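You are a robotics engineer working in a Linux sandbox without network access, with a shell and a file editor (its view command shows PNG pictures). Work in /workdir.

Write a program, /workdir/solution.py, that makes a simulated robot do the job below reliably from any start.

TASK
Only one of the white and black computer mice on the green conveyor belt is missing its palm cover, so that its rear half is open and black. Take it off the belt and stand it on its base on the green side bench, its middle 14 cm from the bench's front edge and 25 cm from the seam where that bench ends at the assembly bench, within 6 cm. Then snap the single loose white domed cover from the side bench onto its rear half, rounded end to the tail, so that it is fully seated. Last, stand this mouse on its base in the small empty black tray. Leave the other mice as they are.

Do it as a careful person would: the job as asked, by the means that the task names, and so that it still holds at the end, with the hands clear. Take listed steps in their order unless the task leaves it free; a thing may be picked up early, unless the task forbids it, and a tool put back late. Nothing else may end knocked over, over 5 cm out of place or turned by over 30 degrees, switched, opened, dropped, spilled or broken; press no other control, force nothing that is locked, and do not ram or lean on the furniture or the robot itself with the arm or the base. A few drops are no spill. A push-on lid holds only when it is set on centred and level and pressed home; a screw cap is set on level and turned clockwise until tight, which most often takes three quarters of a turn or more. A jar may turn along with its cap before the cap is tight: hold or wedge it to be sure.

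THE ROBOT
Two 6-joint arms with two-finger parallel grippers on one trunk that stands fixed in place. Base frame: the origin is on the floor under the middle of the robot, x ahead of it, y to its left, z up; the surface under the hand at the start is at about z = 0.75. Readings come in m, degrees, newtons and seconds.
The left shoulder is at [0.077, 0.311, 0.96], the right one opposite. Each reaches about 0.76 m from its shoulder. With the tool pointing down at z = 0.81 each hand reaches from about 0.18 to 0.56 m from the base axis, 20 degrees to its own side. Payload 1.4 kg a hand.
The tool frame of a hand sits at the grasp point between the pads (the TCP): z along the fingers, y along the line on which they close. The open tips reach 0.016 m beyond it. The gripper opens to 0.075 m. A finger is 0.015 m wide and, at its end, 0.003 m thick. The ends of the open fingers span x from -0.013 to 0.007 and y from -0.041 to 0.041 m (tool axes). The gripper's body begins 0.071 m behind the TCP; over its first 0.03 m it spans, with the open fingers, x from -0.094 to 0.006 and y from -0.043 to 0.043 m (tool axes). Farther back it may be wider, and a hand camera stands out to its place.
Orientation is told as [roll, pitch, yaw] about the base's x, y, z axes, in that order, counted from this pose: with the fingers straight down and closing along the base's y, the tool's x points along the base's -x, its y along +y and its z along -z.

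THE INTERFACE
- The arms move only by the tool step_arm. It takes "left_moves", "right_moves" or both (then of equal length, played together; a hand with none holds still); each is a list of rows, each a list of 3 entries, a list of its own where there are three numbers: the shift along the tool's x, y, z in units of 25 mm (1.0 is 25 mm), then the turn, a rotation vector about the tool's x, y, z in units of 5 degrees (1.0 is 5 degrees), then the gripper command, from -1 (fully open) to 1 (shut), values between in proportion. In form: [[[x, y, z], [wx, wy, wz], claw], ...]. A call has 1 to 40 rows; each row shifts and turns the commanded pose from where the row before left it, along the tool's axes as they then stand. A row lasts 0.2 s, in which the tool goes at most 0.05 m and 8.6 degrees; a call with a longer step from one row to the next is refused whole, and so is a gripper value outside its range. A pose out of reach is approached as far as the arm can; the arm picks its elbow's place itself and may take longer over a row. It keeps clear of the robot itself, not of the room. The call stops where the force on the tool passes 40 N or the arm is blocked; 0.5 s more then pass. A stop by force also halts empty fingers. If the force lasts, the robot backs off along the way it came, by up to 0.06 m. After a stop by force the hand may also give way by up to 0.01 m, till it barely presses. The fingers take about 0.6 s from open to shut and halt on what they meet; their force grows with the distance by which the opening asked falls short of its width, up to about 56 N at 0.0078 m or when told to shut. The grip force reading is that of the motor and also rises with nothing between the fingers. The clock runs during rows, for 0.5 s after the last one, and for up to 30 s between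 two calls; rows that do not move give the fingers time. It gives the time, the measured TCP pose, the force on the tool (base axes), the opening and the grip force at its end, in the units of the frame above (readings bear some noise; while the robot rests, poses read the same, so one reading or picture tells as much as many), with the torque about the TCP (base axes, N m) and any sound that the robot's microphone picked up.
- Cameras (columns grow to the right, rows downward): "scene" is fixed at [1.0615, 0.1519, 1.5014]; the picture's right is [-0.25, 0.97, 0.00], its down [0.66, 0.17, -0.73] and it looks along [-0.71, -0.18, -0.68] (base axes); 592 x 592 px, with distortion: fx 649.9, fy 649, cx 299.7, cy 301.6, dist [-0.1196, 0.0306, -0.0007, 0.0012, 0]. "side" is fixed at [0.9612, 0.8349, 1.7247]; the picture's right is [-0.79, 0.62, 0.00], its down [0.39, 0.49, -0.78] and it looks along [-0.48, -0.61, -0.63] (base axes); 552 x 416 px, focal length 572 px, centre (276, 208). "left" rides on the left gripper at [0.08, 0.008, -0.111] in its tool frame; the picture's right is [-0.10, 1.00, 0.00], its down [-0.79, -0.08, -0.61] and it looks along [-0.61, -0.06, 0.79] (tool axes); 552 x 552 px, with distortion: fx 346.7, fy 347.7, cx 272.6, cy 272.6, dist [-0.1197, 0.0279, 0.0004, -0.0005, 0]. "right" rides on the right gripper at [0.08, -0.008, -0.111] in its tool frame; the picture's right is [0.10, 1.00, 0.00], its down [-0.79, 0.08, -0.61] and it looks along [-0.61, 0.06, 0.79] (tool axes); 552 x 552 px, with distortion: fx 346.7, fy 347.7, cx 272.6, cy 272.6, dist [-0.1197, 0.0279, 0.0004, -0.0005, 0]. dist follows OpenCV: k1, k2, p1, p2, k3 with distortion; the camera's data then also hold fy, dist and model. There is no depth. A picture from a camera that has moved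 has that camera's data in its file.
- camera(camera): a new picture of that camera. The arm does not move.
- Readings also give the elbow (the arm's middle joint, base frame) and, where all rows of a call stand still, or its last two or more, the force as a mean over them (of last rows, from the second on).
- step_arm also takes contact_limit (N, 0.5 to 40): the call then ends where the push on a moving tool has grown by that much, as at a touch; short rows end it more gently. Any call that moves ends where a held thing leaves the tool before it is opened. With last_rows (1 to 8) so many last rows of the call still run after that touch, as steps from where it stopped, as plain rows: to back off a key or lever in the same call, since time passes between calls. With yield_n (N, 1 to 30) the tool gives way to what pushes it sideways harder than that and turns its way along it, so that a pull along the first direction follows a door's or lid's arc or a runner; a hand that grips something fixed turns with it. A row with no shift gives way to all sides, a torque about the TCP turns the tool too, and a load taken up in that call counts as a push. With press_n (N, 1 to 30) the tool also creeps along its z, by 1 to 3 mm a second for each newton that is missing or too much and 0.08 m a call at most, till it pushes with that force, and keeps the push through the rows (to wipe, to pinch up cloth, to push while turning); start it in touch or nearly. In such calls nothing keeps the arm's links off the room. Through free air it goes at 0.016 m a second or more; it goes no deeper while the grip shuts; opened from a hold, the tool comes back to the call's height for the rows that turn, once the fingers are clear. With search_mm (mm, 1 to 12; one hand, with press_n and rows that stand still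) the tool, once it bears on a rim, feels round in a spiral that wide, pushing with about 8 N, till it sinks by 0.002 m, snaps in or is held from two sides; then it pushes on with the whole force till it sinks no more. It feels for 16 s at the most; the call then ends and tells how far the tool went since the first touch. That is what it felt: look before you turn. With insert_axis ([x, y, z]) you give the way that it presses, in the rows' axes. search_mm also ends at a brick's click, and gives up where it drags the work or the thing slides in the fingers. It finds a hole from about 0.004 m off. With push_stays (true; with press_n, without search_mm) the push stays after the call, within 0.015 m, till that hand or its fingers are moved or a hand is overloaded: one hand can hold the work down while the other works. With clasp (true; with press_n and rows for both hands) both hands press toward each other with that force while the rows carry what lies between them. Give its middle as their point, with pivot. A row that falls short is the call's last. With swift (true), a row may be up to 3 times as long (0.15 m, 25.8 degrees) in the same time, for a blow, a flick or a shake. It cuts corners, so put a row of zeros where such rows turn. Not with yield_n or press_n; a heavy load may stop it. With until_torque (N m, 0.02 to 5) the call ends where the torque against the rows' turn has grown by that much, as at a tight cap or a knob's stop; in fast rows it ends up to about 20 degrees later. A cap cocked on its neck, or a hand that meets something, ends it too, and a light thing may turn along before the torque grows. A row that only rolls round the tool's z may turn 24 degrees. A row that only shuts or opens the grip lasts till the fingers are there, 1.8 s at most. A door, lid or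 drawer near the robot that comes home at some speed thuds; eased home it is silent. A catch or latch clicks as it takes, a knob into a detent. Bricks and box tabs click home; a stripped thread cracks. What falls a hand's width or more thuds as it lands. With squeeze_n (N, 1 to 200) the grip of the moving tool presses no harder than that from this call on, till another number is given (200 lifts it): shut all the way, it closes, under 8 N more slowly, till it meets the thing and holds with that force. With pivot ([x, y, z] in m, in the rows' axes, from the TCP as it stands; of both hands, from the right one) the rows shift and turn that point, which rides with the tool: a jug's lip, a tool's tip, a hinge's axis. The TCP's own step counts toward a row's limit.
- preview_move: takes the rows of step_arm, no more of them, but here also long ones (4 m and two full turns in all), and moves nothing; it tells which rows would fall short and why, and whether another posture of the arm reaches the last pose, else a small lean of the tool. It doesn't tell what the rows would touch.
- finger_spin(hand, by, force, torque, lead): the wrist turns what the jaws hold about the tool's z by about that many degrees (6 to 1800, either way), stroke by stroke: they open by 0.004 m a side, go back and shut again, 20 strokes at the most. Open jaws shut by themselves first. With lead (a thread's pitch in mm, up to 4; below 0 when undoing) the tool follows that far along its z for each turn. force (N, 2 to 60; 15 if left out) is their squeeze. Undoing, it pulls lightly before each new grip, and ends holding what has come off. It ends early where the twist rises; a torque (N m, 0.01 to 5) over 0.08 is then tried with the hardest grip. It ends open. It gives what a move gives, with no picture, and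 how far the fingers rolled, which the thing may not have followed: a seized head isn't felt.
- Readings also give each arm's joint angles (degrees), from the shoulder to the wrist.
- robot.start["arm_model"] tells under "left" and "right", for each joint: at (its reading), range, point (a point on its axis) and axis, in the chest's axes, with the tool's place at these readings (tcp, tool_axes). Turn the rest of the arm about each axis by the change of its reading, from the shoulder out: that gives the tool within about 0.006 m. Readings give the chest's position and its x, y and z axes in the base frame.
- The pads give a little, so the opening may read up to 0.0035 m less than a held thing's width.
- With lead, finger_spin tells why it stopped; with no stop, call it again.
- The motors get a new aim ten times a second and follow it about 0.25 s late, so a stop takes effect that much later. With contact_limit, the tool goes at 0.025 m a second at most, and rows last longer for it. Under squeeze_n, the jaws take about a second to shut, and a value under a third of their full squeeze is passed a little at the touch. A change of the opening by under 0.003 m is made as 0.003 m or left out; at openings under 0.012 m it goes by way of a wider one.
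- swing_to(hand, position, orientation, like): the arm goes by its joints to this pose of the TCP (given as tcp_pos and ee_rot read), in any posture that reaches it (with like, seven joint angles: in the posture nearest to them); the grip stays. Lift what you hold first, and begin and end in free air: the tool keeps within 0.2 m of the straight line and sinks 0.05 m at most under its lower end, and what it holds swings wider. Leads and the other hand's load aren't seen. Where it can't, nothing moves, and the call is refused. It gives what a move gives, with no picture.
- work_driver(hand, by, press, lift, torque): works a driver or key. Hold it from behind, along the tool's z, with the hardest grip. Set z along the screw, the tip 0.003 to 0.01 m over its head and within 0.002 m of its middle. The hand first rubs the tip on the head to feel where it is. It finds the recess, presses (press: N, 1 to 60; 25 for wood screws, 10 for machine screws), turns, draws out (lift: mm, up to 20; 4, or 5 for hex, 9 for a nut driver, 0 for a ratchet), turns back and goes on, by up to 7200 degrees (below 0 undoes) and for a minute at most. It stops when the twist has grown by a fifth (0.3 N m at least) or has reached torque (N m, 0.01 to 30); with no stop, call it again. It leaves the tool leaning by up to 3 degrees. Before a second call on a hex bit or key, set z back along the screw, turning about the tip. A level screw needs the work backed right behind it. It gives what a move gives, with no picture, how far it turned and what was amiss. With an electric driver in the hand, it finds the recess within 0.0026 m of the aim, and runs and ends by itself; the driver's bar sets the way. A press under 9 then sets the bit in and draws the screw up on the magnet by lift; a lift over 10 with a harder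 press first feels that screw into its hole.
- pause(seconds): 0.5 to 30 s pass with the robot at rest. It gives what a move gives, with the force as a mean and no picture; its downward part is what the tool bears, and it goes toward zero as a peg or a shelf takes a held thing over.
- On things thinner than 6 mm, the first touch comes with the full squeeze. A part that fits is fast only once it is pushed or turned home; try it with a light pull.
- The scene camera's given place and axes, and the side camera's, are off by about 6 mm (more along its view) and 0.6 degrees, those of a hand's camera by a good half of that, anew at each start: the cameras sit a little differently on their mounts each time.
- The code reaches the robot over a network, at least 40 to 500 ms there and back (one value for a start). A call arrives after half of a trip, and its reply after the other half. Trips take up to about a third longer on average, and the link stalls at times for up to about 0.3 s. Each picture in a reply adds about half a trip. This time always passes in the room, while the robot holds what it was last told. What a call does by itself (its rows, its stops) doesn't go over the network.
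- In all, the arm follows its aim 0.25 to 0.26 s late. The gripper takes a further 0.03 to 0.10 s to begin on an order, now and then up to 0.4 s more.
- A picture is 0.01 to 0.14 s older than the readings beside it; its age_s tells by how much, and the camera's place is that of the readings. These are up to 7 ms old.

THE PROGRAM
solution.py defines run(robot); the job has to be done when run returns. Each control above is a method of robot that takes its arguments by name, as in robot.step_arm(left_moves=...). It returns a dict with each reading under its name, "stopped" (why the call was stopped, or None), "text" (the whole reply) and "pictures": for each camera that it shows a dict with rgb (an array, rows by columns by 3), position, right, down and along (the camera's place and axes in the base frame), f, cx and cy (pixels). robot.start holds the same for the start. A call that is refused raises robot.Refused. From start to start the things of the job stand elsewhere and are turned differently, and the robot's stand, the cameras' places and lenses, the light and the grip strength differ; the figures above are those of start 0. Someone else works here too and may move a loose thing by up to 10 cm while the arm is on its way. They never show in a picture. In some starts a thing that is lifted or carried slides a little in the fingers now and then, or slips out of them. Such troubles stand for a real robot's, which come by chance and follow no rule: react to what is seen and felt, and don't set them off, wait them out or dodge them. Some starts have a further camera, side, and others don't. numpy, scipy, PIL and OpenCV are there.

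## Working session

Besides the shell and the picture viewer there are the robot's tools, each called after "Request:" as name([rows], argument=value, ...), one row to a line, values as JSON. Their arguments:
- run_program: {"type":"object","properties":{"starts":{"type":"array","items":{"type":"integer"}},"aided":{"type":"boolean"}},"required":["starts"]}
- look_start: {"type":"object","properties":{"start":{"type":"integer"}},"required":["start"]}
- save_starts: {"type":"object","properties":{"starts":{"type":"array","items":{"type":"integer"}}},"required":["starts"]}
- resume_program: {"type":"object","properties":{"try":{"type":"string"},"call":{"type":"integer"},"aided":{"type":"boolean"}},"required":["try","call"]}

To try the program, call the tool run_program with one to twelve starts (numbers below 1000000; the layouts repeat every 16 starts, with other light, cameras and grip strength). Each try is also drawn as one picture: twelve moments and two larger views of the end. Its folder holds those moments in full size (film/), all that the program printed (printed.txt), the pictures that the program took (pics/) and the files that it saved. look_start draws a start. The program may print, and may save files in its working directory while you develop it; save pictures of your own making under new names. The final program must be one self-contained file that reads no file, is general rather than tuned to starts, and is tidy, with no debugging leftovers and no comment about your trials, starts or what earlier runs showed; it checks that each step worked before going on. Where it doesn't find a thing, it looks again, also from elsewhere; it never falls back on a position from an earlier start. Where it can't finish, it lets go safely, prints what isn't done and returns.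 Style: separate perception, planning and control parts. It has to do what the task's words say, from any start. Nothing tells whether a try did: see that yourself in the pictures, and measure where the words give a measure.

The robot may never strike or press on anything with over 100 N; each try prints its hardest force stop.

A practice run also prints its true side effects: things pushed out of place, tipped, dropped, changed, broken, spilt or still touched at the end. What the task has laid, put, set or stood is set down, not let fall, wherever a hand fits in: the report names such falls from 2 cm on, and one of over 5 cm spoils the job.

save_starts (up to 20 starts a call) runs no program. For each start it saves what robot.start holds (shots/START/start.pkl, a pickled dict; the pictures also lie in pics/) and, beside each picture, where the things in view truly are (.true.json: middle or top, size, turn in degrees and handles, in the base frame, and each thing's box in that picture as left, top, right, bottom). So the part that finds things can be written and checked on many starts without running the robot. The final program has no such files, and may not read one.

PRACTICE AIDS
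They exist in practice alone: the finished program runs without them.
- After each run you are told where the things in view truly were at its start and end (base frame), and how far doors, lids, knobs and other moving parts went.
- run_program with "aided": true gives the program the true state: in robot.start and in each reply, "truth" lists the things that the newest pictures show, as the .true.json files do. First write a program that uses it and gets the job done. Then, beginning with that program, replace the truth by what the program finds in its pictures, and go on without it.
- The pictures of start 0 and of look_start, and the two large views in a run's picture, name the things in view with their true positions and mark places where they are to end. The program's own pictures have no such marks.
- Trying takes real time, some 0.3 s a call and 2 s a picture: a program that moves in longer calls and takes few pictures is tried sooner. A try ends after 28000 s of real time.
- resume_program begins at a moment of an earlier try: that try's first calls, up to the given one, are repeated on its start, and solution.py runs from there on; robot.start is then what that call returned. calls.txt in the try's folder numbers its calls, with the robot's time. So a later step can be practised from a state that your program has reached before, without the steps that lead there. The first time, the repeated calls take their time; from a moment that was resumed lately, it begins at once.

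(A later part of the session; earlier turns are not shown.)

Request:
run_program(starts=[5,9,2,8,10,11,13,6])

```text
start 5: the program ran to its end; ended at 2191 s after 463 calls; force stops 0; side effects: mouse tipped; picture: runs/029_start5/film.png
truly, at the start (base frame, m): loose-covered mouse middle [0.636, 0.129, 0.772], turned -155.0 degrees; side bench top [0.34, 0.08, 0.75], turned -90.0 degrees; black tray top [0.35, -0.358, 0.754], turned -168.0 degrees; black parts tray middle [0.35, -0.358, 0.76], turned -168.0 degrees; white palm cover middle [0.34, -0.07, 0.762], turned -90.0 degrees; frosted light guide middle [0.515, -0.215, 0.757], turned -81.0 degrees; frosted light guide middle [0.53, -0.238, 0.759], turned 0.0 degrees; frosted light guide middle [0.545, -0.239, 0.758], turned -134.0 degrees; frosted light guide middle [0.548, -0.251, 0.76], turned -110.0 degrees; frosted light guide middle [0.555, -0.264, 0.77], turned -180.0 degrees; frosted light guide middle [0.543, -0.225, 0.752], turned -157.0 degrees; frosted light guide middle [0.556, -0.268, 0.761], turned -111.0 degrees; frosted light guide middle [0.57, -0.252, 0.767], turned 52.0 degrees; frosted light guide middle [0.562, -0.274, 0.754], turned -131.0 degrees; frosted light guide middle [0.57, -0.275, 0.762], turned -8.0 degrees; frosted light guide middle [0.587, -0.265, 0.763], turned 95.0 degrees
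truly, at the end (base frame, m): loose-covered mouse middle [0.374, -0.184, 0.769], turned -77.0 degrees; side bench top [0.34, 0.08, 0.75], turned -90.0 degrees; black tray top [0.35, -0.362, 0.754], turned -168.0 degrees; bag of light guides middle [0.355, 0.5, 0.798], turned -90.0 degrees; black parts tray middle [0.35, -0.362, 0.76], turned -168.0 degrees; white palm cover middle [0.336, -0.193, 0.769], turned -77.0 degrees; yellow thumb button middle [0.393, -0.211, 0.765], slid to -0.0 (shut 0.0, open 0.001); left mouse button middle [0.403, -0.196, 0.758], turned to -0.0 degrees (shut 0.0, open 1.0); left mouse button middle [0.554, 0.639, 0.78], turned to -0.0 degrees (shut 0.0, open 1.0); yellow thumb button middle [0.564, 0.623, 0.775], slid to -0.0 (shut 0.0, open 0.001); scroll wheel middle [0.55, 0.659, 0.777], turned to -0.0 degrees (shut 0.0, open 360.0); right mouse button middle [0.395, -0.16, 0.758], turned to -0.0 degrees (shut 0.0, open 1.0); right mouse button middle [0.574, 0.318, 0.78], turned to -0.0 degrees (shut 0.0, open 1.0); scroll wheel middle [0.566, 0.3, 0.777], turned to -0.0 degrees (shut 0.0, open 360.0); yellow speed button middle [0.574, 0.653, 0.787], slid to -0.0 (shut 0.0, open 0.001); frosted light guide middle [0.53, -0.238, 0.759], turned 0.0 degrees
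truly, parts that move: right mouse button turns from 0 (shut) to 1 (open) degrees: -0 at the start, -0 to -0 on the way, -0 at the end; scroll wheel turns from 0 (shut) to 360 (open) degrees: -0 at the start, -7.6 to -0 on the way, -0 at the end; left mouse button turns from 0 (shut) to 1 (open) degrees: -0 at the start, -0 to -0 on the way, -0 at the end; yellow speed button slides from 0 (shut) to 1 (open) mm: -0 at the start, -0 to -0 on the way, -0 at the end; left mouse button turns from 0 (shut) to 1 (open) degrees: -0 at the start, -0 to -0 on the way, -0 at the end; scroll wheel turns from 0 (shut) to 360 (open) degrees: -0 at the start, -0 to -0 on the way, -0 at the end; scroll wheel turns from 0 (shut) to 360 (open) degrees: -0 at the start, -0 to -0 on the way, -0 at the end; right mouse button turns from 0 (shut) to 1 (open) degrees: -0 at the start, -0 to -0 on the way, -0 at the end
Looking again, because injected drop
Looking again, because the mouse is not where it was
Looking again, because the mouse is not where it was
Looking again, because the mouse is not where it was
Looking again, because the mouse is not where it was
Looking again, because the mouse is not where it was
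Looking again, because the mouse is not where it was
Looking again, because the mouse is not where

start 9: the program ran to its end; ended at 366 s after 188 calls; force stops 0; side effects: none; picture: runs/029_start9/film.png
truly, at the start (base frame, m): loose-covered mouse middle [0.63, 0.243, 0.772], turned -82.0 degrees; side bench top [0.34, 0.13, 0.75], turned -90.0 degrees; black tray top [0.361, -0.317, 0.754], turned 162.0 degrees; bag of light guides middle [0.355, 0.551, 0.798], turned -90.0 degrees; white palm cover middle [0.34, -0.02, 0.762], turned -90.0 degrees; frosted light guide middle [0.515, -0.165, 0.757], turned -81.0 degrees; black parts tray middle [0.361, -0.317, 0.76], turned 162.0 degrees; frosted light guide middle [0.53, -0.188, 0.759], turned 0.0 degrees; frosted light guide middle [0.543, -0.175, 0.752], turned -157.0 degrees; frosted light guide middle [0.545, -0.189, 0.758], turned -134.0 degrees; frosted light guide middle [0.548, -0.201, 0.76], turned -110.0 degrees; left mouse button middle [0.558, 0.026, 0.78], turned to -0.0 degrees (shut 0.0, open 1.0); frosted light guide middle [0.555, -0.214, 0.77], turned -179.0 degrees; yellow thumb button middle [0.568, 0.01, 0.775], slid to -0.0 (shut 0.0, open 0.001); frosted light guide middle [0.556, -0.218, 0.761], turned -111.0 degrees; scroll wheel middle [0.555, 0.046, 0.777], turned to -0.0 degrees (shut 0.0, open 360.0)
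truly, at the end (base frame, m): loose-covered mouse middle [0.364, -0.319, 0.773], turned -25.0 degrees; side bench top [0.34, 0.13, 0.75], turned -90.0 degrees; black tray top [0.361, -0.317, 0.754], turned 162.0 degrees; bag of light guides middle [0.355, 0.551, 0.798], turned -90.0 degrees; scroll wheel middle [0.349, -0.35, 0.778], turned to 0.0 degrees (shut 0.0, open 360.0); right mouse button middle [0.336, -0.335, 0.781], turned to -0.0 degrees (shut 0.0, open 1.0); left mouse button middle [0.369, -0.351, 0.781], turned to -0.0 degrees (shut 0.0, open 1.0); yellow speed button middle [0.36, -0.328, 0.788], slid to -0.0 (shut 0.0, open 0.001); yellow thumb button middle [0.386, -0.344, 0.776], slid to -0.0 (shut 0.0, open 0.001); frosted light guide middle [0.368, -0.31, 0.782], turned -25.0 degrees; black parts tray middle [0.361, -0.317, 0.76], turned 162.0 degrees; white palm cover middle [0.38, -0.284, 0.778], turned -26.0 degrees; right mouse button middle [0.574, 0.368, 0.78], turned to -0.0 degrees (shut 0.0, open 1.0); scroll wheel middle [0.566, 0.35, 0.777], turned to -0.0 degrees (shut 0.0, open 360.0); left mouse button middle [0.574, 0.332, 0.78], turned to -0.0 degrees (shut 0.0, open 1.0); left mouse button middle [0.553, 0.689, 0.78], turned to -0.0 degrees (shut 0.0, open 1.0)
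truly, parts that move: left mouse button turns from 0 (shut) to 1 (open) degrees: -0 at the start, -0 to -0 on the way, -0 at the end; yellow thumb button slides from 0 (shut) to 1 (open) mm: -0 at the start, -0 to -0 on the way, -0 at the end; scroll wheel turns from 0 (shut) to 360 (open) degrees: -0 at the start, -0 to -0 on the way, 0 at the end; right mouse button turns from 0 (shut) to 1 (open) degrees: -0 at the start, -0 to -0 on the way, -0 at the end; scroll wheel turns from 0 (shut) to 360 (open) degrees: -0 at the start, -0 to -0 on the way, -0 at the end; left mouse button turns from 0 (shut) to 1 (open) degrees: -0 at the start, -0 to -0 on the way, -0 at the end; yellow speed button slides from 0 (shut) to 1 (open) mm: -0 at the start, -0 to -0 on the way, -0 at the end; left mouse button turns from 0 (shut) to 1 (open) degrees: -0 at the start, -0 to -0 on the way, -0 at the end
Looking again, because injected drop
Done.
end 188 t=365

start 2: the program ran to its end; ended at 1057 s after 253 calls; force stops 0; side effects: none; picture: runs/029_start2/film.png
truly, at the start (base frame, m): loose-covered mouse middle [0.607, 0.21, 0.772], turned 120.0 degrees; side bench top [0.34, 0.13, 0.75], turned -90.0 degrees; black tray top [0.272, -0.299, 0.754], turned 167.0 degrees; white palm cover middle [0.34, -0.02, 0.762], turned -90.0 degrees; bag of light guides middle [0.355, 0.55, 0.798], turned -90.0 degrees; black parts tray middle [0.272, -0.299, 0.76], turned 167.0 degrees; frosted light guide middle [0.515, -0.165, 0.757], turned -81.0 degrees; frosted light guide middle [0.53, -0.188, 0.759], turned 0.0 degrees; frosted light guide middle [0.543, -0.175, 0.752], turned -157.0 degrees; frosted light guide middle [0.545, -0.189, 0.758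], turned -134.0 degrees; frosted light guide middle [0.548, -0.201, 0.76], turned -110.0 degrees; left mouse button middle [0.558, 0.026, 0.78], turned to -0.0 degrees (shut 0.0, open 1.0); frosted light guide middle [0.555, -0.214, 0.77], turned -180.0 degrees; yellow thumb button middle [0.568, 0.01, 0.775], slid to -0.0 (shut 0.0, open 0.001); scroll wheel middle [0.555, 0.046, 0.777], turned to -0.0 degrees (shut 0.0, open 360.0); frosted light guide middle [0.556, -0.218, 0.761], turned -111.0 degrees
truly, at the end (base frame, m): loose-covered mouse middle [0.245, -0.265, 0.782], turned 174.0 degrees; side bench top [0.34, 0.13, 0.75], turned -90.0 degrees; black tray top [0.272, -0.299, 0.754], turned 167.0 degrees; bag of light guides middle [0.355, 0.55, 0.798], turned -90.0 degrees; white palm cover middle [0.241, -0.303, 0.782], turned 173.0 degrees; frosted light guide middle [0.244, -0.276, 0.789], turned 174.0 degrees; black parts tray middle [0.272, -0.299, 0.76], turned 167.0 degrees; yellow speed button middle [0.246, -0.257, 0.799], slid to -0.0 (shut 0.0, open 0.001); right mouse button middle [0.266, -0.242, 0.794], turned to -0.0 degrees (shut 0.0, open 1.0); left mouse button middle [0.23, -0.238, 0.793], turned to -0.0 degrees (shut 0.0, open 1.0); scroll wheel middle [0.249, -0.231, 0.791], turned to -0.0 degrees (shut 0.0, open 360.0); right mouse button middle [0.574, 0.368, 0.78], turned to -0.0 degrees (shut 0.0, open 1.0); scroll wheel middle [0.566, 0.35, 0.777], turned to -0.0 degrees (shut 0.0, open 360.0); left mouse button middle [0.574, 0.332, 0.78], turned to -0.0 degrees (shut 0.0, open 1.0); yellow speed button middle [0.591, 0.35, 0.787], slid to -0.0 (shut 0.0, open 0.001); yellow thumb button middle [0.588, 0.319, 0.775], slid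 to -0.0 (shut 0.0, open 0.001)
truly, parts that move: left mouse button turns from 0 (shut) to 1 (open) degrees: -0 at the start, -0 to -0 on the way, -0 at the end; yellow thumb button slides from 0 (shut) to 1 (open) mm: -0 at the start, -0 to -0 on the way, -0 at the end; scroll wheel turns from 0 (shut) to 360 (open) degrees: -0 at the start, -0 to -0 on the way, -0 at the end; right mouse button turns from 0 (shut) to 1 (open) degrees: -0 at the start, -0 to -0 on the way, -0 at the end; scroll wheel turns from 0 (shut) to 360 (open) degrees: -0 at the start, -0 to -0 on the way, -0 at the end; left mouse button turns from 0 (shut) to 1 (open) degrees: -0 at the start, -0 to -0 on the way, -0 at the end; yellow speed button slides from 0 (shut) to 1 (open) mm: -0 at the start, -0 to -0 on the way, -0 at the end; left mouse button turns from 0 (shut) to 1 (open) degrees: -0 at the start, -0 to -0 on the way, -0 at the end
Looking again, because injected drop
Looking again, because the mouse is not where it was
Looking again, because the right arm was stopped
Looking again, because the right arm was stopped
Looking again, because the mouse is not where it was
Looking again, because the mouse is not where it was
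Looking again, because the mouse is not where it was
Looking again, because the mouse is not where it was

start 8: the program ran to its end; ended at 388 s after 197 calls; force stops 0; side effects: none; picture: runs/029_start8/film.png
truly, at the start (base frame, m): loose-covered mouse middle [0.695, 0.179, 0.772], turned -116.0 degrees; side bench top [0.34, 0.08, 0.75], turned -90.0 degrees; black tray top [0.366, -0.364, 0.754], turned -168.0 degrees; white palm cover middle [0.34, -0.07, 0.762], turned -90.0 degrees; bag of light guides middle [0.355, 0.5, 0.798], turned -90.0 degrees; frosted light guide middle [0.515, -0.215, 0.757], turned -81.0 degrees; frosted light guide middle [0.53, -0.238, 0.759], turned 0.0 degrees; frosted light guide middle [0.543, -0.225, 0.752], turned -157.0 degrees; frosted light guide middle [0.545, -0.239, 0.758], turned -134.0 degrees; black parts tray middle [0.366, -0.364, 0.76], turned -168.0 degrees; frosted light guide middle [0.548, -0.251, 0.76], turned -110.0 degrees; frosted light guide middle [0.555, -0.264, 0.77], turned -180.0 degrees; frosted light guide middle [0.556, -0.268, 0.761], turned -111.0 degrees; frosted light guide middle [0.57, -0.252, 0.767], turned 52.0 degrees; frosted light guide middle [0.562, -0.274, 0.754], turned -131.0 degrees; left mouse button middle [0.558, -0.024, 0.78], turned to -0.0 degrees (shut 0.0, open 1.0)
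truly, at the end (base frame, m): loose-covered mouse middle [0.368, -0.367, 0.773], turned 177.0 degrees; side bench top [0.34, 0.08, 0.75], turned -90.0 degrees; black tray top [0.366, -0.364, 0.754], turned -168.0 degrees; bag of light guides middle [0.355, 0.5, 0.798], turned -90.0 degrees; white palm cover middle [0.366, -0.405, 0.778], turned 177.0 degrees; frosted light guide middle [0.367, -0.377, 0.782], turned 177.0 degrees; yellow speed button middle [0.368, -0.357, 0.788], slid to -0.0 (shut 0.0, open 0.001); yellow thumb button middle [0.338, -0.352, 0.776], slid to -0.0 (shut 0.0, open 0.001); left mouse button middle [0.351, -0.339, 0.781], turned to -0.0 degrees (shut 0.0, open 1.0); scroll wheel middle [0.37, -0.332, 0.778], turned to 0.0 degrees (shut 0.0, open 360.0); right mouse button middle [0.388, -0.341, 0.781], turned to -0.0 degrees (shut 0.0, open 1.0); black parts tray middle [0.366, -0.364, 0.76], turned -168.0 degrees; left mouse button middle [0.554, 0.639, 0.78], turned to -0.0 degrees (shut 0.0, open 1.0); frosted light guide middle [0.53, -0.238, 0.759], turned 0.0 degrees; frosted light guide middle [0.555, -0.264, 0.77], turned -180.0 degrees; frosted light guide middle [0.556, -0.268, 0.761], turned -111.0 degrees
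truly, parts that move: left mouse button turns from 0 (shut) to 1 (open) degrees: -0 at the start, -0 to -0 on the way, -0 at the end; right mouse button turns from 0 (shut) to 1 (open) degrees: -0 at the start, -0 to -0 on the way, -0 at the end; right mouse button turns from 0 (shut) to 1 (open) degrees: -0 at the start, -0 to -0 on the way, -0 at the end; scroll wheel turns from 0 (shut) to 360 (open) degrees: -0 at the start, -0 to -0 on the way, 0 at the end; yellow thumb button slides from 0 (shut) to 1 (open) mm: -0 at the start, -0 to -0 on the way, -0 at the end; yellow speed button slides from 0 (shut) to 1 (open) mm: -0 at the start, -0 to -0 on the way, -0 at the end; left mouse button turns from 0 (shut) to 1 (open) degrees: -0 at the start, -0 to -0 on the way, -0 at the end; scroll wheel turns from 0 (shut) to 360 (open) degrees: -0 at the start, -0 to -0 on the way, -0 at the end
Looking again, because injected drop
Done.
end 197 t=388

start 10: the program ran to its end; ended at 350 s after 194 calls; force stops 0; side effects: none; picture: runs/029_start10/film.png
truly, at the start (base frame, m): loose-covered mouse middle [0.697, 0.188, 0.772], turned -93.0 degrees; side bench top [0.39, 0.18, 0.75], turned -90.0 degrees; black tray top [0.421, -0.154, 0.754], turned 13.0 degrees; white palm cover middle [0.39, 0.03, 0.762], turned -90.0 degrees; black parts tray middle [0.421, -0.154, 0.76], turned 13.0 degrees; bag of light guides middle [0.405, 0.6, 0.798], turned -90.0 degrees; frosted light guide middle [0.565, -0.115, 0.757], turned -81.0 degrees; frosted light guide middle [0.58, -0.138, 0.759], turned 0.0 degrees; frosted light guide middle [0.593, -0.125, 0.752], turned -157.0 degrees; frosted light guide middle [0.595, -0.139, 0.758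], turned -134.0 degrees; frosted light guide middle [0.598, -0.151, 0.76], turned -110.0 degrees; frosted light guide middle [0.605, -0.164, 0.77], turned -180.0 degrees; frosted light guide middle [0.606, -0.168, 0.761], turned -111.0 degrees; frosted light guide middle [0.62, -0.152, 0.767], turned 52.0 degrees; left mouse button middle [0.608, 0.076, 0.78], turned to -0.0 degrees (shut 0.0, open 1.0); frosted light guide middle [0.612, -0.174, 0.754], turned -131.0 degrees
truly, at the end (base frame, m): loose-covered mouse middle [0.422, -0.155, 0.773], turned -160.0 degrees; side bench top [0.39, 0.18, 0.75], turned -90.0 degrees; black tray top [0.421, -0.154, 0.754], turned 13.0 degrees; bag of light guides middle [0.405, 0.6, 0.798], turned -90.0 degrees; white palm cover middle [0.435, -0.191, 0.778], turned -160.0 degrees; frosted light guide middle [0.425, -0.165, 0.782], turned -160.0 degrees; yellow thumb button middle [0.389, -0.154, 0.776], slid to -0.0 (shut 0.0, open 0.001); yellow speed button middle [0.419, -0.146, 0.788], slid to -0.0 (shut 0.0, open 0.001); scroll wheel middle [0.616, 0.4, 0.777], turned to -0.0 degrees (shut 0.0, open 360.0); left mouse button middle [0.396, -0.136, 0.781], turned to -0.0 degrees (shut 0.0, open 1.0); right mouse button middle [0.624, 0.418, 0.78], turned to -0.0 degrees (shut 0.0, open 1.0); black parts tray middle [0.421, -0.154, 0.76], turned 13.0 degrees; left mouse button middle [0.624, 0.382, 0.78], turned to -0.0 degrees (shut 0.0, open 1.0); yellow speed button middle [0.641, 0.4, 0.787], slid to -0.0 (shut 0.0, open 0.001); scroll wheel middle [0.41, -0.123, 0.778], turned to -0.0 degrees (shut 0.0, open 360.0); right mouse button middle [0.43, -0.124, 0.781], turned to -0.0 degrees (shut 0.0, open 1.0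)
truly, parts that move: left mouse button turns from 0 (shut) to 1 (open) degrees: -0 at the start, -0 to -0 on the way, -0 at the end; scroll wheel turns from 0 (shut) to 360 (open) degrees: -0 at the start, -0 to -0 on the way, -0 at the end; right mouse button turns from 0 (shut) to 1 (open) degrees: -0 at the start, -0 to 0.7 on the way, -0 at the end; yellow speed button slides from 0 (shut) to 1 (open) mm: -0 at the start, -0 to -0 on the way, -0 at the end; yellow thumb button slides from 0 (shut) to 1 (open) mm: -0 at the start, -0 to -0 on the way, -0 at the end; scroll wheel turns from 0 (shut) to 360 (open) degrees: -0 at the start, -0 to -0 on the way, -0 at the end; right mouse button turns from 0 (shut) to 1 (open) degrees: -0 at the start, -0 to -0 on the way, -0 at the end; left mouse button turns from 0 (shut) to 1 (open) degrees: -0 at the start, -0 to -0 on the way, -0 at the end
Looking again, because injected drop
Done.
end 194 t=350

start 11: the program ran to its end; ended at 346 s after 188 calls; force stops 0; side effects: none; picture: runs/029_start11/film.png
truly, at the start (base frame, m): loose-covered mouse middle [0.582, 0.157, 0.772], turned -99.0 degrees; side bench top [0.34, 0.13, 0.75], turned -90.0 degrees; black tray top [0.316, -0.187, 0.754], turned 36.0 degrees; bag of light guides middle [0.355, 0.551, 0.798], turned -90.0 degrees; white palm cover middle [0.34, -0.02, 0.762], turned -90.0 degrees; black parts tray middle [0.316, -0.187, 0.76], turned 36.0 degrees; right mouse button middle [0.574, 0.368, 0.78], turned to -0.0 degrees (shut 0.0, open 1.0); scroll wheel middle [0.566, 0.35, 0.777], turned to -0.0 degrees (shut 0.0, open 360.0); yellow speed button middle [0.591, 0.35, 0.787], slid to -0.0 (shut 0.0,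 open 0.001); frosted light guide middle [0.515, -0.165, 0.757], turned -81.0 degrees; left mouse button middle [0.574, 0.332, 0.78], turned to -0.0 degrees (shut 0.0, open 1.0); limp polythene of a slit bag middle [0.362, 0.86, 0.754], its own corners [[0.298, 0.916, 0.751], [0.311, 0.793, 0.759], [0.428, 0.814, 0.753], [0.414, 0.917, 0.75]], 93% lying open; finished mouse middle [0.6, 0.35, 0.772], turned -90.0 degrees; frosted light guide middle [0.53, -0.188, 0.759], turned 0.0 degrees; frosted light guide middle [0.611, 0.35, 0.781], turned -90.0 degrees; left mouse button middle [0.558, 0.026, 0.78], turned to -0.0 degrees (shut 0.0, open 1.0)
truly, at the end (base frame, m): loose-covered mouse middle [0.318, -0.189, 0.773], turned -151.0 degrees; side bench top [0.34, 0.13, 0.75], turned -90.0 degrees; black tray top [0.316, -0.187, 0.754], turned 36.0 degrees; bag of light guides middle [0.355, 0.551, 0.798], turned -90.0 degrees; white palm cover middle [0.336, -0.223, 0.778], turned -151.0 degrees; frosted light guide middle [0.323, -0.199, 0.782], turned -151.0 degrees; yellow thumb button middle [0.285, -0.193, 0.776], slid to -0.0 (shut 0.0, open 0.001); yellow speed button middle [0.313, -0.181, 0.788], slid to -0.0 (shut 0.0, open 0.001); left mouse button middle [0.289, -0.175, 0.781], turned to -0.0 degrees (shut 0.0, open 1.0); black parts tray middle [0.316, -0.187, 0.76], turned 36.0 degrees; scroll wheel middle [0.301, -0.159, 0.778], turned to 0.0 degrees (shut 0.0, open 360.0); right mouse button middle [0.321, -0.157, 0.781], turned to -0.0 degrees (shut 0.0, open 1.0); right mouse button middle [0.574, 0.368, 0.78], turned to -0.0 degrees (shut 0.0, open 1.0); scroll wheel middle [0.566, 0.35, 0.777], turned to -0.0 degrees (shut 0.0, open 360.0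); left mouse button middle [0.574, 0.332, 0.78], turned to -0.0 degrees (shut 0.0, open 1.0); yellow speed button middle [0.591, 0.35, 0.787], slid to -0.0 (shut 0.0, open 0.001)
truly, parts that move: right mouse button turns from 0 (shut) to 1 (open) degrees: -0 at the start, -0 to 0.3 on the way, -0 at the end; scroll wheel turns from 0 (shut) to 360 (open) degrees: -0 at the start, -0 to -0 on the way, 0 at the end; yellow speed button slides from 0 (shut) to 1 (open) mm: -0 at the start, -0 to -0 on the way, -0 at the end; left mouse button turns from 0 (shut) to 1 (open) degrees: -0 at the start, -0 to -0 on the way, -0 at the end; left mouse button turns from 0 (shut) to 1 (open) degrees: -0 at the start, -0 to -0 on the way, -0 at the end; yellow thumb button slides from 0 (shut) to 1 (open) mm: -0 at the start, -0 to -0 on the way, -0 at the end; left mouse button turns from 0 (shut) to 1 (open) degrees: -0 at the start, -0 to 0.3 on the way, -0 at the end; scroll wheel turns from 0 (shut) to 360 (open) degrees: -0 at the start, -0 to -0 on the way, -0 at the end
Looking again, because injected drop
Done.
end 188 t=346

start 13: the program ran to its end; ended at 376 s after 184 calls; force stops 0; side effects: none; picture: runs/029_start13/film.png
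truly, at the start (base frame, m): loose-covered mouse middle [0.686, 0.186, 0.772], turned -125.0 degrees; side bench top [0.34, 0.08, 0.75], turned -90.0 degrees; black tray top [0.356, -0.279, 0.754], turned 98.0 degrees; black parts tray middle [0.356, -0.279, 0.76], turned 98.0 degrees; white palm cover middle [0.34, -0.07, 0.762], turned -90.0 degrees; bag of light guides middle [0.355, 0.5, 0.798], turned -90.0 degrees; frosted light guide middle [0.515, -0.215, 0.757], turned -81.0 degrees; frosted light guide middle [0.53, -0.238, 0.759], turned 0.0 degrees; frosted light guide middle [0.543, -0.225, 0.752], turned -157.0 degrees; frosted light guide middle [0.545, -0.239, 0.758], turned -134.0 degrees; frosted light guide middle [0.548, -0.251, 0.76], turned -110.0 degrees; frosted light guide middle [0.555, -0.264, 0.77], turned -180.0 degrees; frosted light guide middle [0.556, -0.268, 0.761], turned -111.0 degrees; frosted light guide middle [0.57, -0.252, 0.767], turned 52.0 degrees; frosted light guide middle [0.562, -0.274, 0.754], turned -131.0 degrees; frosted light guide middle [0.57, -0.275, 0.762], turned -8.0 degrees
truly, at the end (base frame, m): loose-covered mouse middle [0.357, -0.279, 0.773], turned 97.0 degrees; side bench top [0.34, 0.08, 0.75], turned -90.0 degrees; black tray top [0.356, -0.279, 0.754], turned 98.0 degrees; bag of light guides middle [0.355, 0.5, 0.798], turned -90.0 degrees; white palm cover middle [0.318, -0.284, 0.778], turned 97.0 degrees; frosted light guide middle [0.346, -0.281, 0.782], turned 97.0 degrees; yellow speed button middle [0.366, -0.278, 0.788], slid to -0.0 (shut 0.0, open 0.001); right mouse button middle [0.385, -0.294, 0.781], turned to -0.0 degrees (shut 0.0, open 1.0); scroll wheel middle [0.391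, -0.275, 0.778], turned to 0.0 degrees (shut 0.0, open 360.0); black parts tray middle [0.356, -0.279, 0.76], turned 98.0 degrees; left mouse button middle [0.381, -0.258, 0.781], turned to -0.0 degrees (shut 0.0, open 1.0); yellow thumb button middle [0.365, -0.247, 0.776], slid to -0.0 (shut 0.0, open 0.001); left mouse button middle [0.554, 0.639, 0.78], turned to -0.0 degrees (shut 0.0, open 1.0); yellow thumb button middle [0.564, 0.623, 0.775], slid to -0.0 (shut 0.0, open 0.001); right mouse button middle [0.574, 0.318, 0.78], turned to -0.0 degrees (shut 0.0, open 1.0); scroll wheel middle [0.566, 0.3, 0.777], turned to -0.0 degrees (shut 0.0, open 360.0)
truly, parts that move: left mouse button turns from 0 (shut) to 1 (open) degrees: -0 at the start, -0 to -0 on the way, -0 at the end; yellow thumb button slides from 0 (shut) to 1 (open) mm: -0 at the start, -0 to -0 on the way, -0 at the end; right mouse button turns from 0 (shut) to 1 (open) degrees: -0 at the start, -0 to -0 on the way, -0 at the end; scroll wheel turns from 0 (shut) to 360 (open) degrees: -0 at the start, -0 to -0 on the way, 0 at the end; right mouse button turns from 0 (shut) to 1 (open) degrees: -0 at the start, -0 to -0 on the way, -0 at the end; left mouse button turns from 0 (shut) to 1 (open) degrees: -0 at the start, -0 to -0 on the way, -0 at the end; yellow speed button slides from 0 (shut) to 1 (open) mm: -0 at the start, -0 to -0 on the way, -0 at the end; scroll wheel turns from 0 (shut) to 360 (open) degrees: -0 at the start, -0 to -0 on the way, -0 at the end
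Looking again, because injected drop
Done.
end 184 t=376

start 6: the program ran to its end; ended at 287 s after 150 calls; force stops 0; side effects: none; picture: runs/029_start6/film.png
truly, at the start (base frame, m): loose-covered mouse middle [0.694, 0.196, 0.772], turned 77.0 degrees; side bench top [0.39, 0.13, 0.75], turned -90.0 degrees; black tray top [0.414, -0.223, 0.754], turned 88.0 degrees; bag of light guides middle [0.405, 0.55, 0.798], turned -90.0 degrees; white palm cover middle [0.39, -0.02, 0.762], turned -90.0 degrees; black parts tray middle [0.414, -0.223, 0.76], turned 88.0 degrees; frosted light guide middle [0.565, -0.165, 0.757], turned -81.0 degrees; frosted light guide middle [0.58, -0.188, 0.759], turned 0.0 degrees; frosted light guide middle [0.593, -0.175, 0.752], turned -157.0 degrees; frosted light guide middle [0.595, -0.189, 0.758], turned -134.0 degrees; frosted light guide middle [0.598, -0.201, 0.76], turned -110.0 degrees; frosted light guide middle [0.605, -0.214, 0.77], turned -180.0 degrees; frosted light guide middle [0.606, -0.218, 0.761], turned -111.0 degrees; left mouse button middle [0.608, 0.026, 0.78], turned to -0.0 degrees (shut 0.0, open 1.0); scroll wheel middle [0.605, 0.046, 0.777], turned to -0.0 degrees (shut 0.0, open 360.0); frosted light guide middle [0.62, -0.202, 0.767], turned 52.0 degrees
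truly, at the end (base frame, m): loose-covered mouse middle [0.41, -0.195, 0.773], turned 99.0 degrees; side bench top [0.39, 0.13, 0.75], turned -90.0 degrees; black tray top [0.414, -0.223, 0.754], turned 88.0 degrees; bag of light guides middle [0.405, 0.55, 0.798], turned -90.0 degrees; white palm cover middle [0.372, -0.2, 0.778], turned 100.0 degrees; frosted light guide middle [0.399, -0.196, 0.782], turned 99.0 degrees; black parts tray middle [0.414, -0.223, 0.76], turned 88.0 degrees; yellow speed button middle [0.419, -0.193, 0.788], slid to -0.0 (shut 0.0, open 0.001); right mouse button middle [0.439, -0.209, 0.781], turned to -0.0 degrees (shut 0.0, open 1.0); scroll wheel middle [0.444, -0.189, 0.778], turned to -0.0 degrees (shut 0.0, open 360.0); left mouse button middle [0.433, -0.172, 0.781], turned to -0.0 degrees (shut 0.0, open 1.0); yellow thumb button middle [0.418, -0.162, 0.776], slid to -0.0 (shut 0.0, open 0.001); scroll wheel middle [0.616, 0.35, 0.777], turned to -0.0 degrees (shut 0.0, open 360.0); right mouse button middle [0.624, 0.368, 0.78], turned to -0.0 degrees (shut 0.0, open 1.0); left mouse button middle [0.624, 0.332, 0.78], turned to -0.0 degrees (shut 0.0, open 1.0); yellow speed button middle [0.641, 0.35, 0.787], slid to -0.0 (shut 0.0, open 0.001)
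truly, parts that move: left mouse button turns from 0 (shut) to 1 (open) degrees: -0 at the start, -0 to -0 on the way, -0 at the end; scroll wheel turns from 0 (shut) to 360 (open) degrees: -0 at the start, -0 to -0 on the way, -0 at the end; right mouse button turns from 0 (shut) to 1 (open) degrees: -0 at the start, -0 to -0 on the way, -0 at the end; yellow speed button slides from 0 (shut) to 1 (open) mm: -0 at the start, -0 to -0 on the way, -0 at the end; yellow thumb button slides from 0 (shut) to 1 (open) mm: -0 at the start, -0 to -0 on the way, -0 at the end; left mouse button turns from 0 (shut) to 1 (open) degrees: -0 at the start, -0 to -0 on the way, -0 at the end; scroll wheel turns from 0 (shut) to 360 (open) degrees: -0 at the start, -0 to -0 on the way, -0 at the end; left mouse button turns from 0 (shut) to 1 (open) degrees: -0 at the start, -0 to -0 on the way, -0 at the end
Looking again, because injected drop
Done.
end 150 t=287
```

```bash
cd /workdir/dev; ls; wc -l src/*; cat build.sh; cat faults.py; ls ../runs | tail -20
```

```text
base0.py
build.sh
calls.py
cam0.py
e1.py
e2.py
e3.py
e4.py
e5.py
e6.py
ed.py
exp1.py
exp2.py
exp3.py
exp4.py
exp5.py
f3.pkl
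fault.py
faults.py
fit2.py
fit3.py
fitfinger.py
fitmodel.py
hull.py
kin.py
kin0.py
lib.py
m1.png
m2.png
model1.pkl
model2.pkl
model3.pkl
model4.pkl
mont.py
own.pkl
p3.pkl
q3.pkl
r17_0.pkl
r17_1.pkl
sfm.py
sfm2.py
sfm3.py
show.py
sm.sh
src
src_v1
src_v2
src_v3
src_v4
src_v5
sv0.pkl
sv1.pkl
t.py
t10.py
t11.py
t12.py
t13.py
t14.py
t15.py
t16.py
t17.py
t18.py
t19.py
t2.py
t20.py
t21.py
t22.py
t23.py
t24.py
t25.py
t26.py
t27.py
t28.py
t29.py
t3.py
t30.py
t31.py
t32.py
t33.py
t34.py
t35.py
t4.py
t5.py
t6.py
t7.py
t8.py
t9.py
tail.py
zoom.py
  100 src/10_geom.py
  120 src/20_shapes.py
  138 src/30_view.py
  156 src/31_fit.py
   63 src/32_locate.py
   53 src/33_bench.py
   76 src/40_kin.py
  222 src/41_plan.py
  164 src/60_arm.py
  447 src/70_job.py
 1539 total
#!/bin/bash
# usage: build.sh [extra files...]
cd /workdir/dev; cat src/[0-8]*.py "$@" > ../solution.py; python -m py_compile ../solution.py && wc -l ../solution.py
FAULTS = {5: ('drop', 'mouse', .75), 9: ('drop', 'mouse', 100), 2: ('drop', 'mouse', 60), 8: ('drop', 'mouse', 80), 10: ('drop', 'mouse', 45), 11: ('drop', 'mouse', 120), 13: ('drop', 'mouse', 70), 6: ('drop', 'mouse', 25)}
027_start6
027_start8
028_start0
028_start1
028_start14
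028_start15
028_start17
028_start3
028_start4
028_start5
028_start7
028_start9
029_start10
029_start11
029_start13
029_start2
029_start5
029_start6
029_start8
029_start9
```

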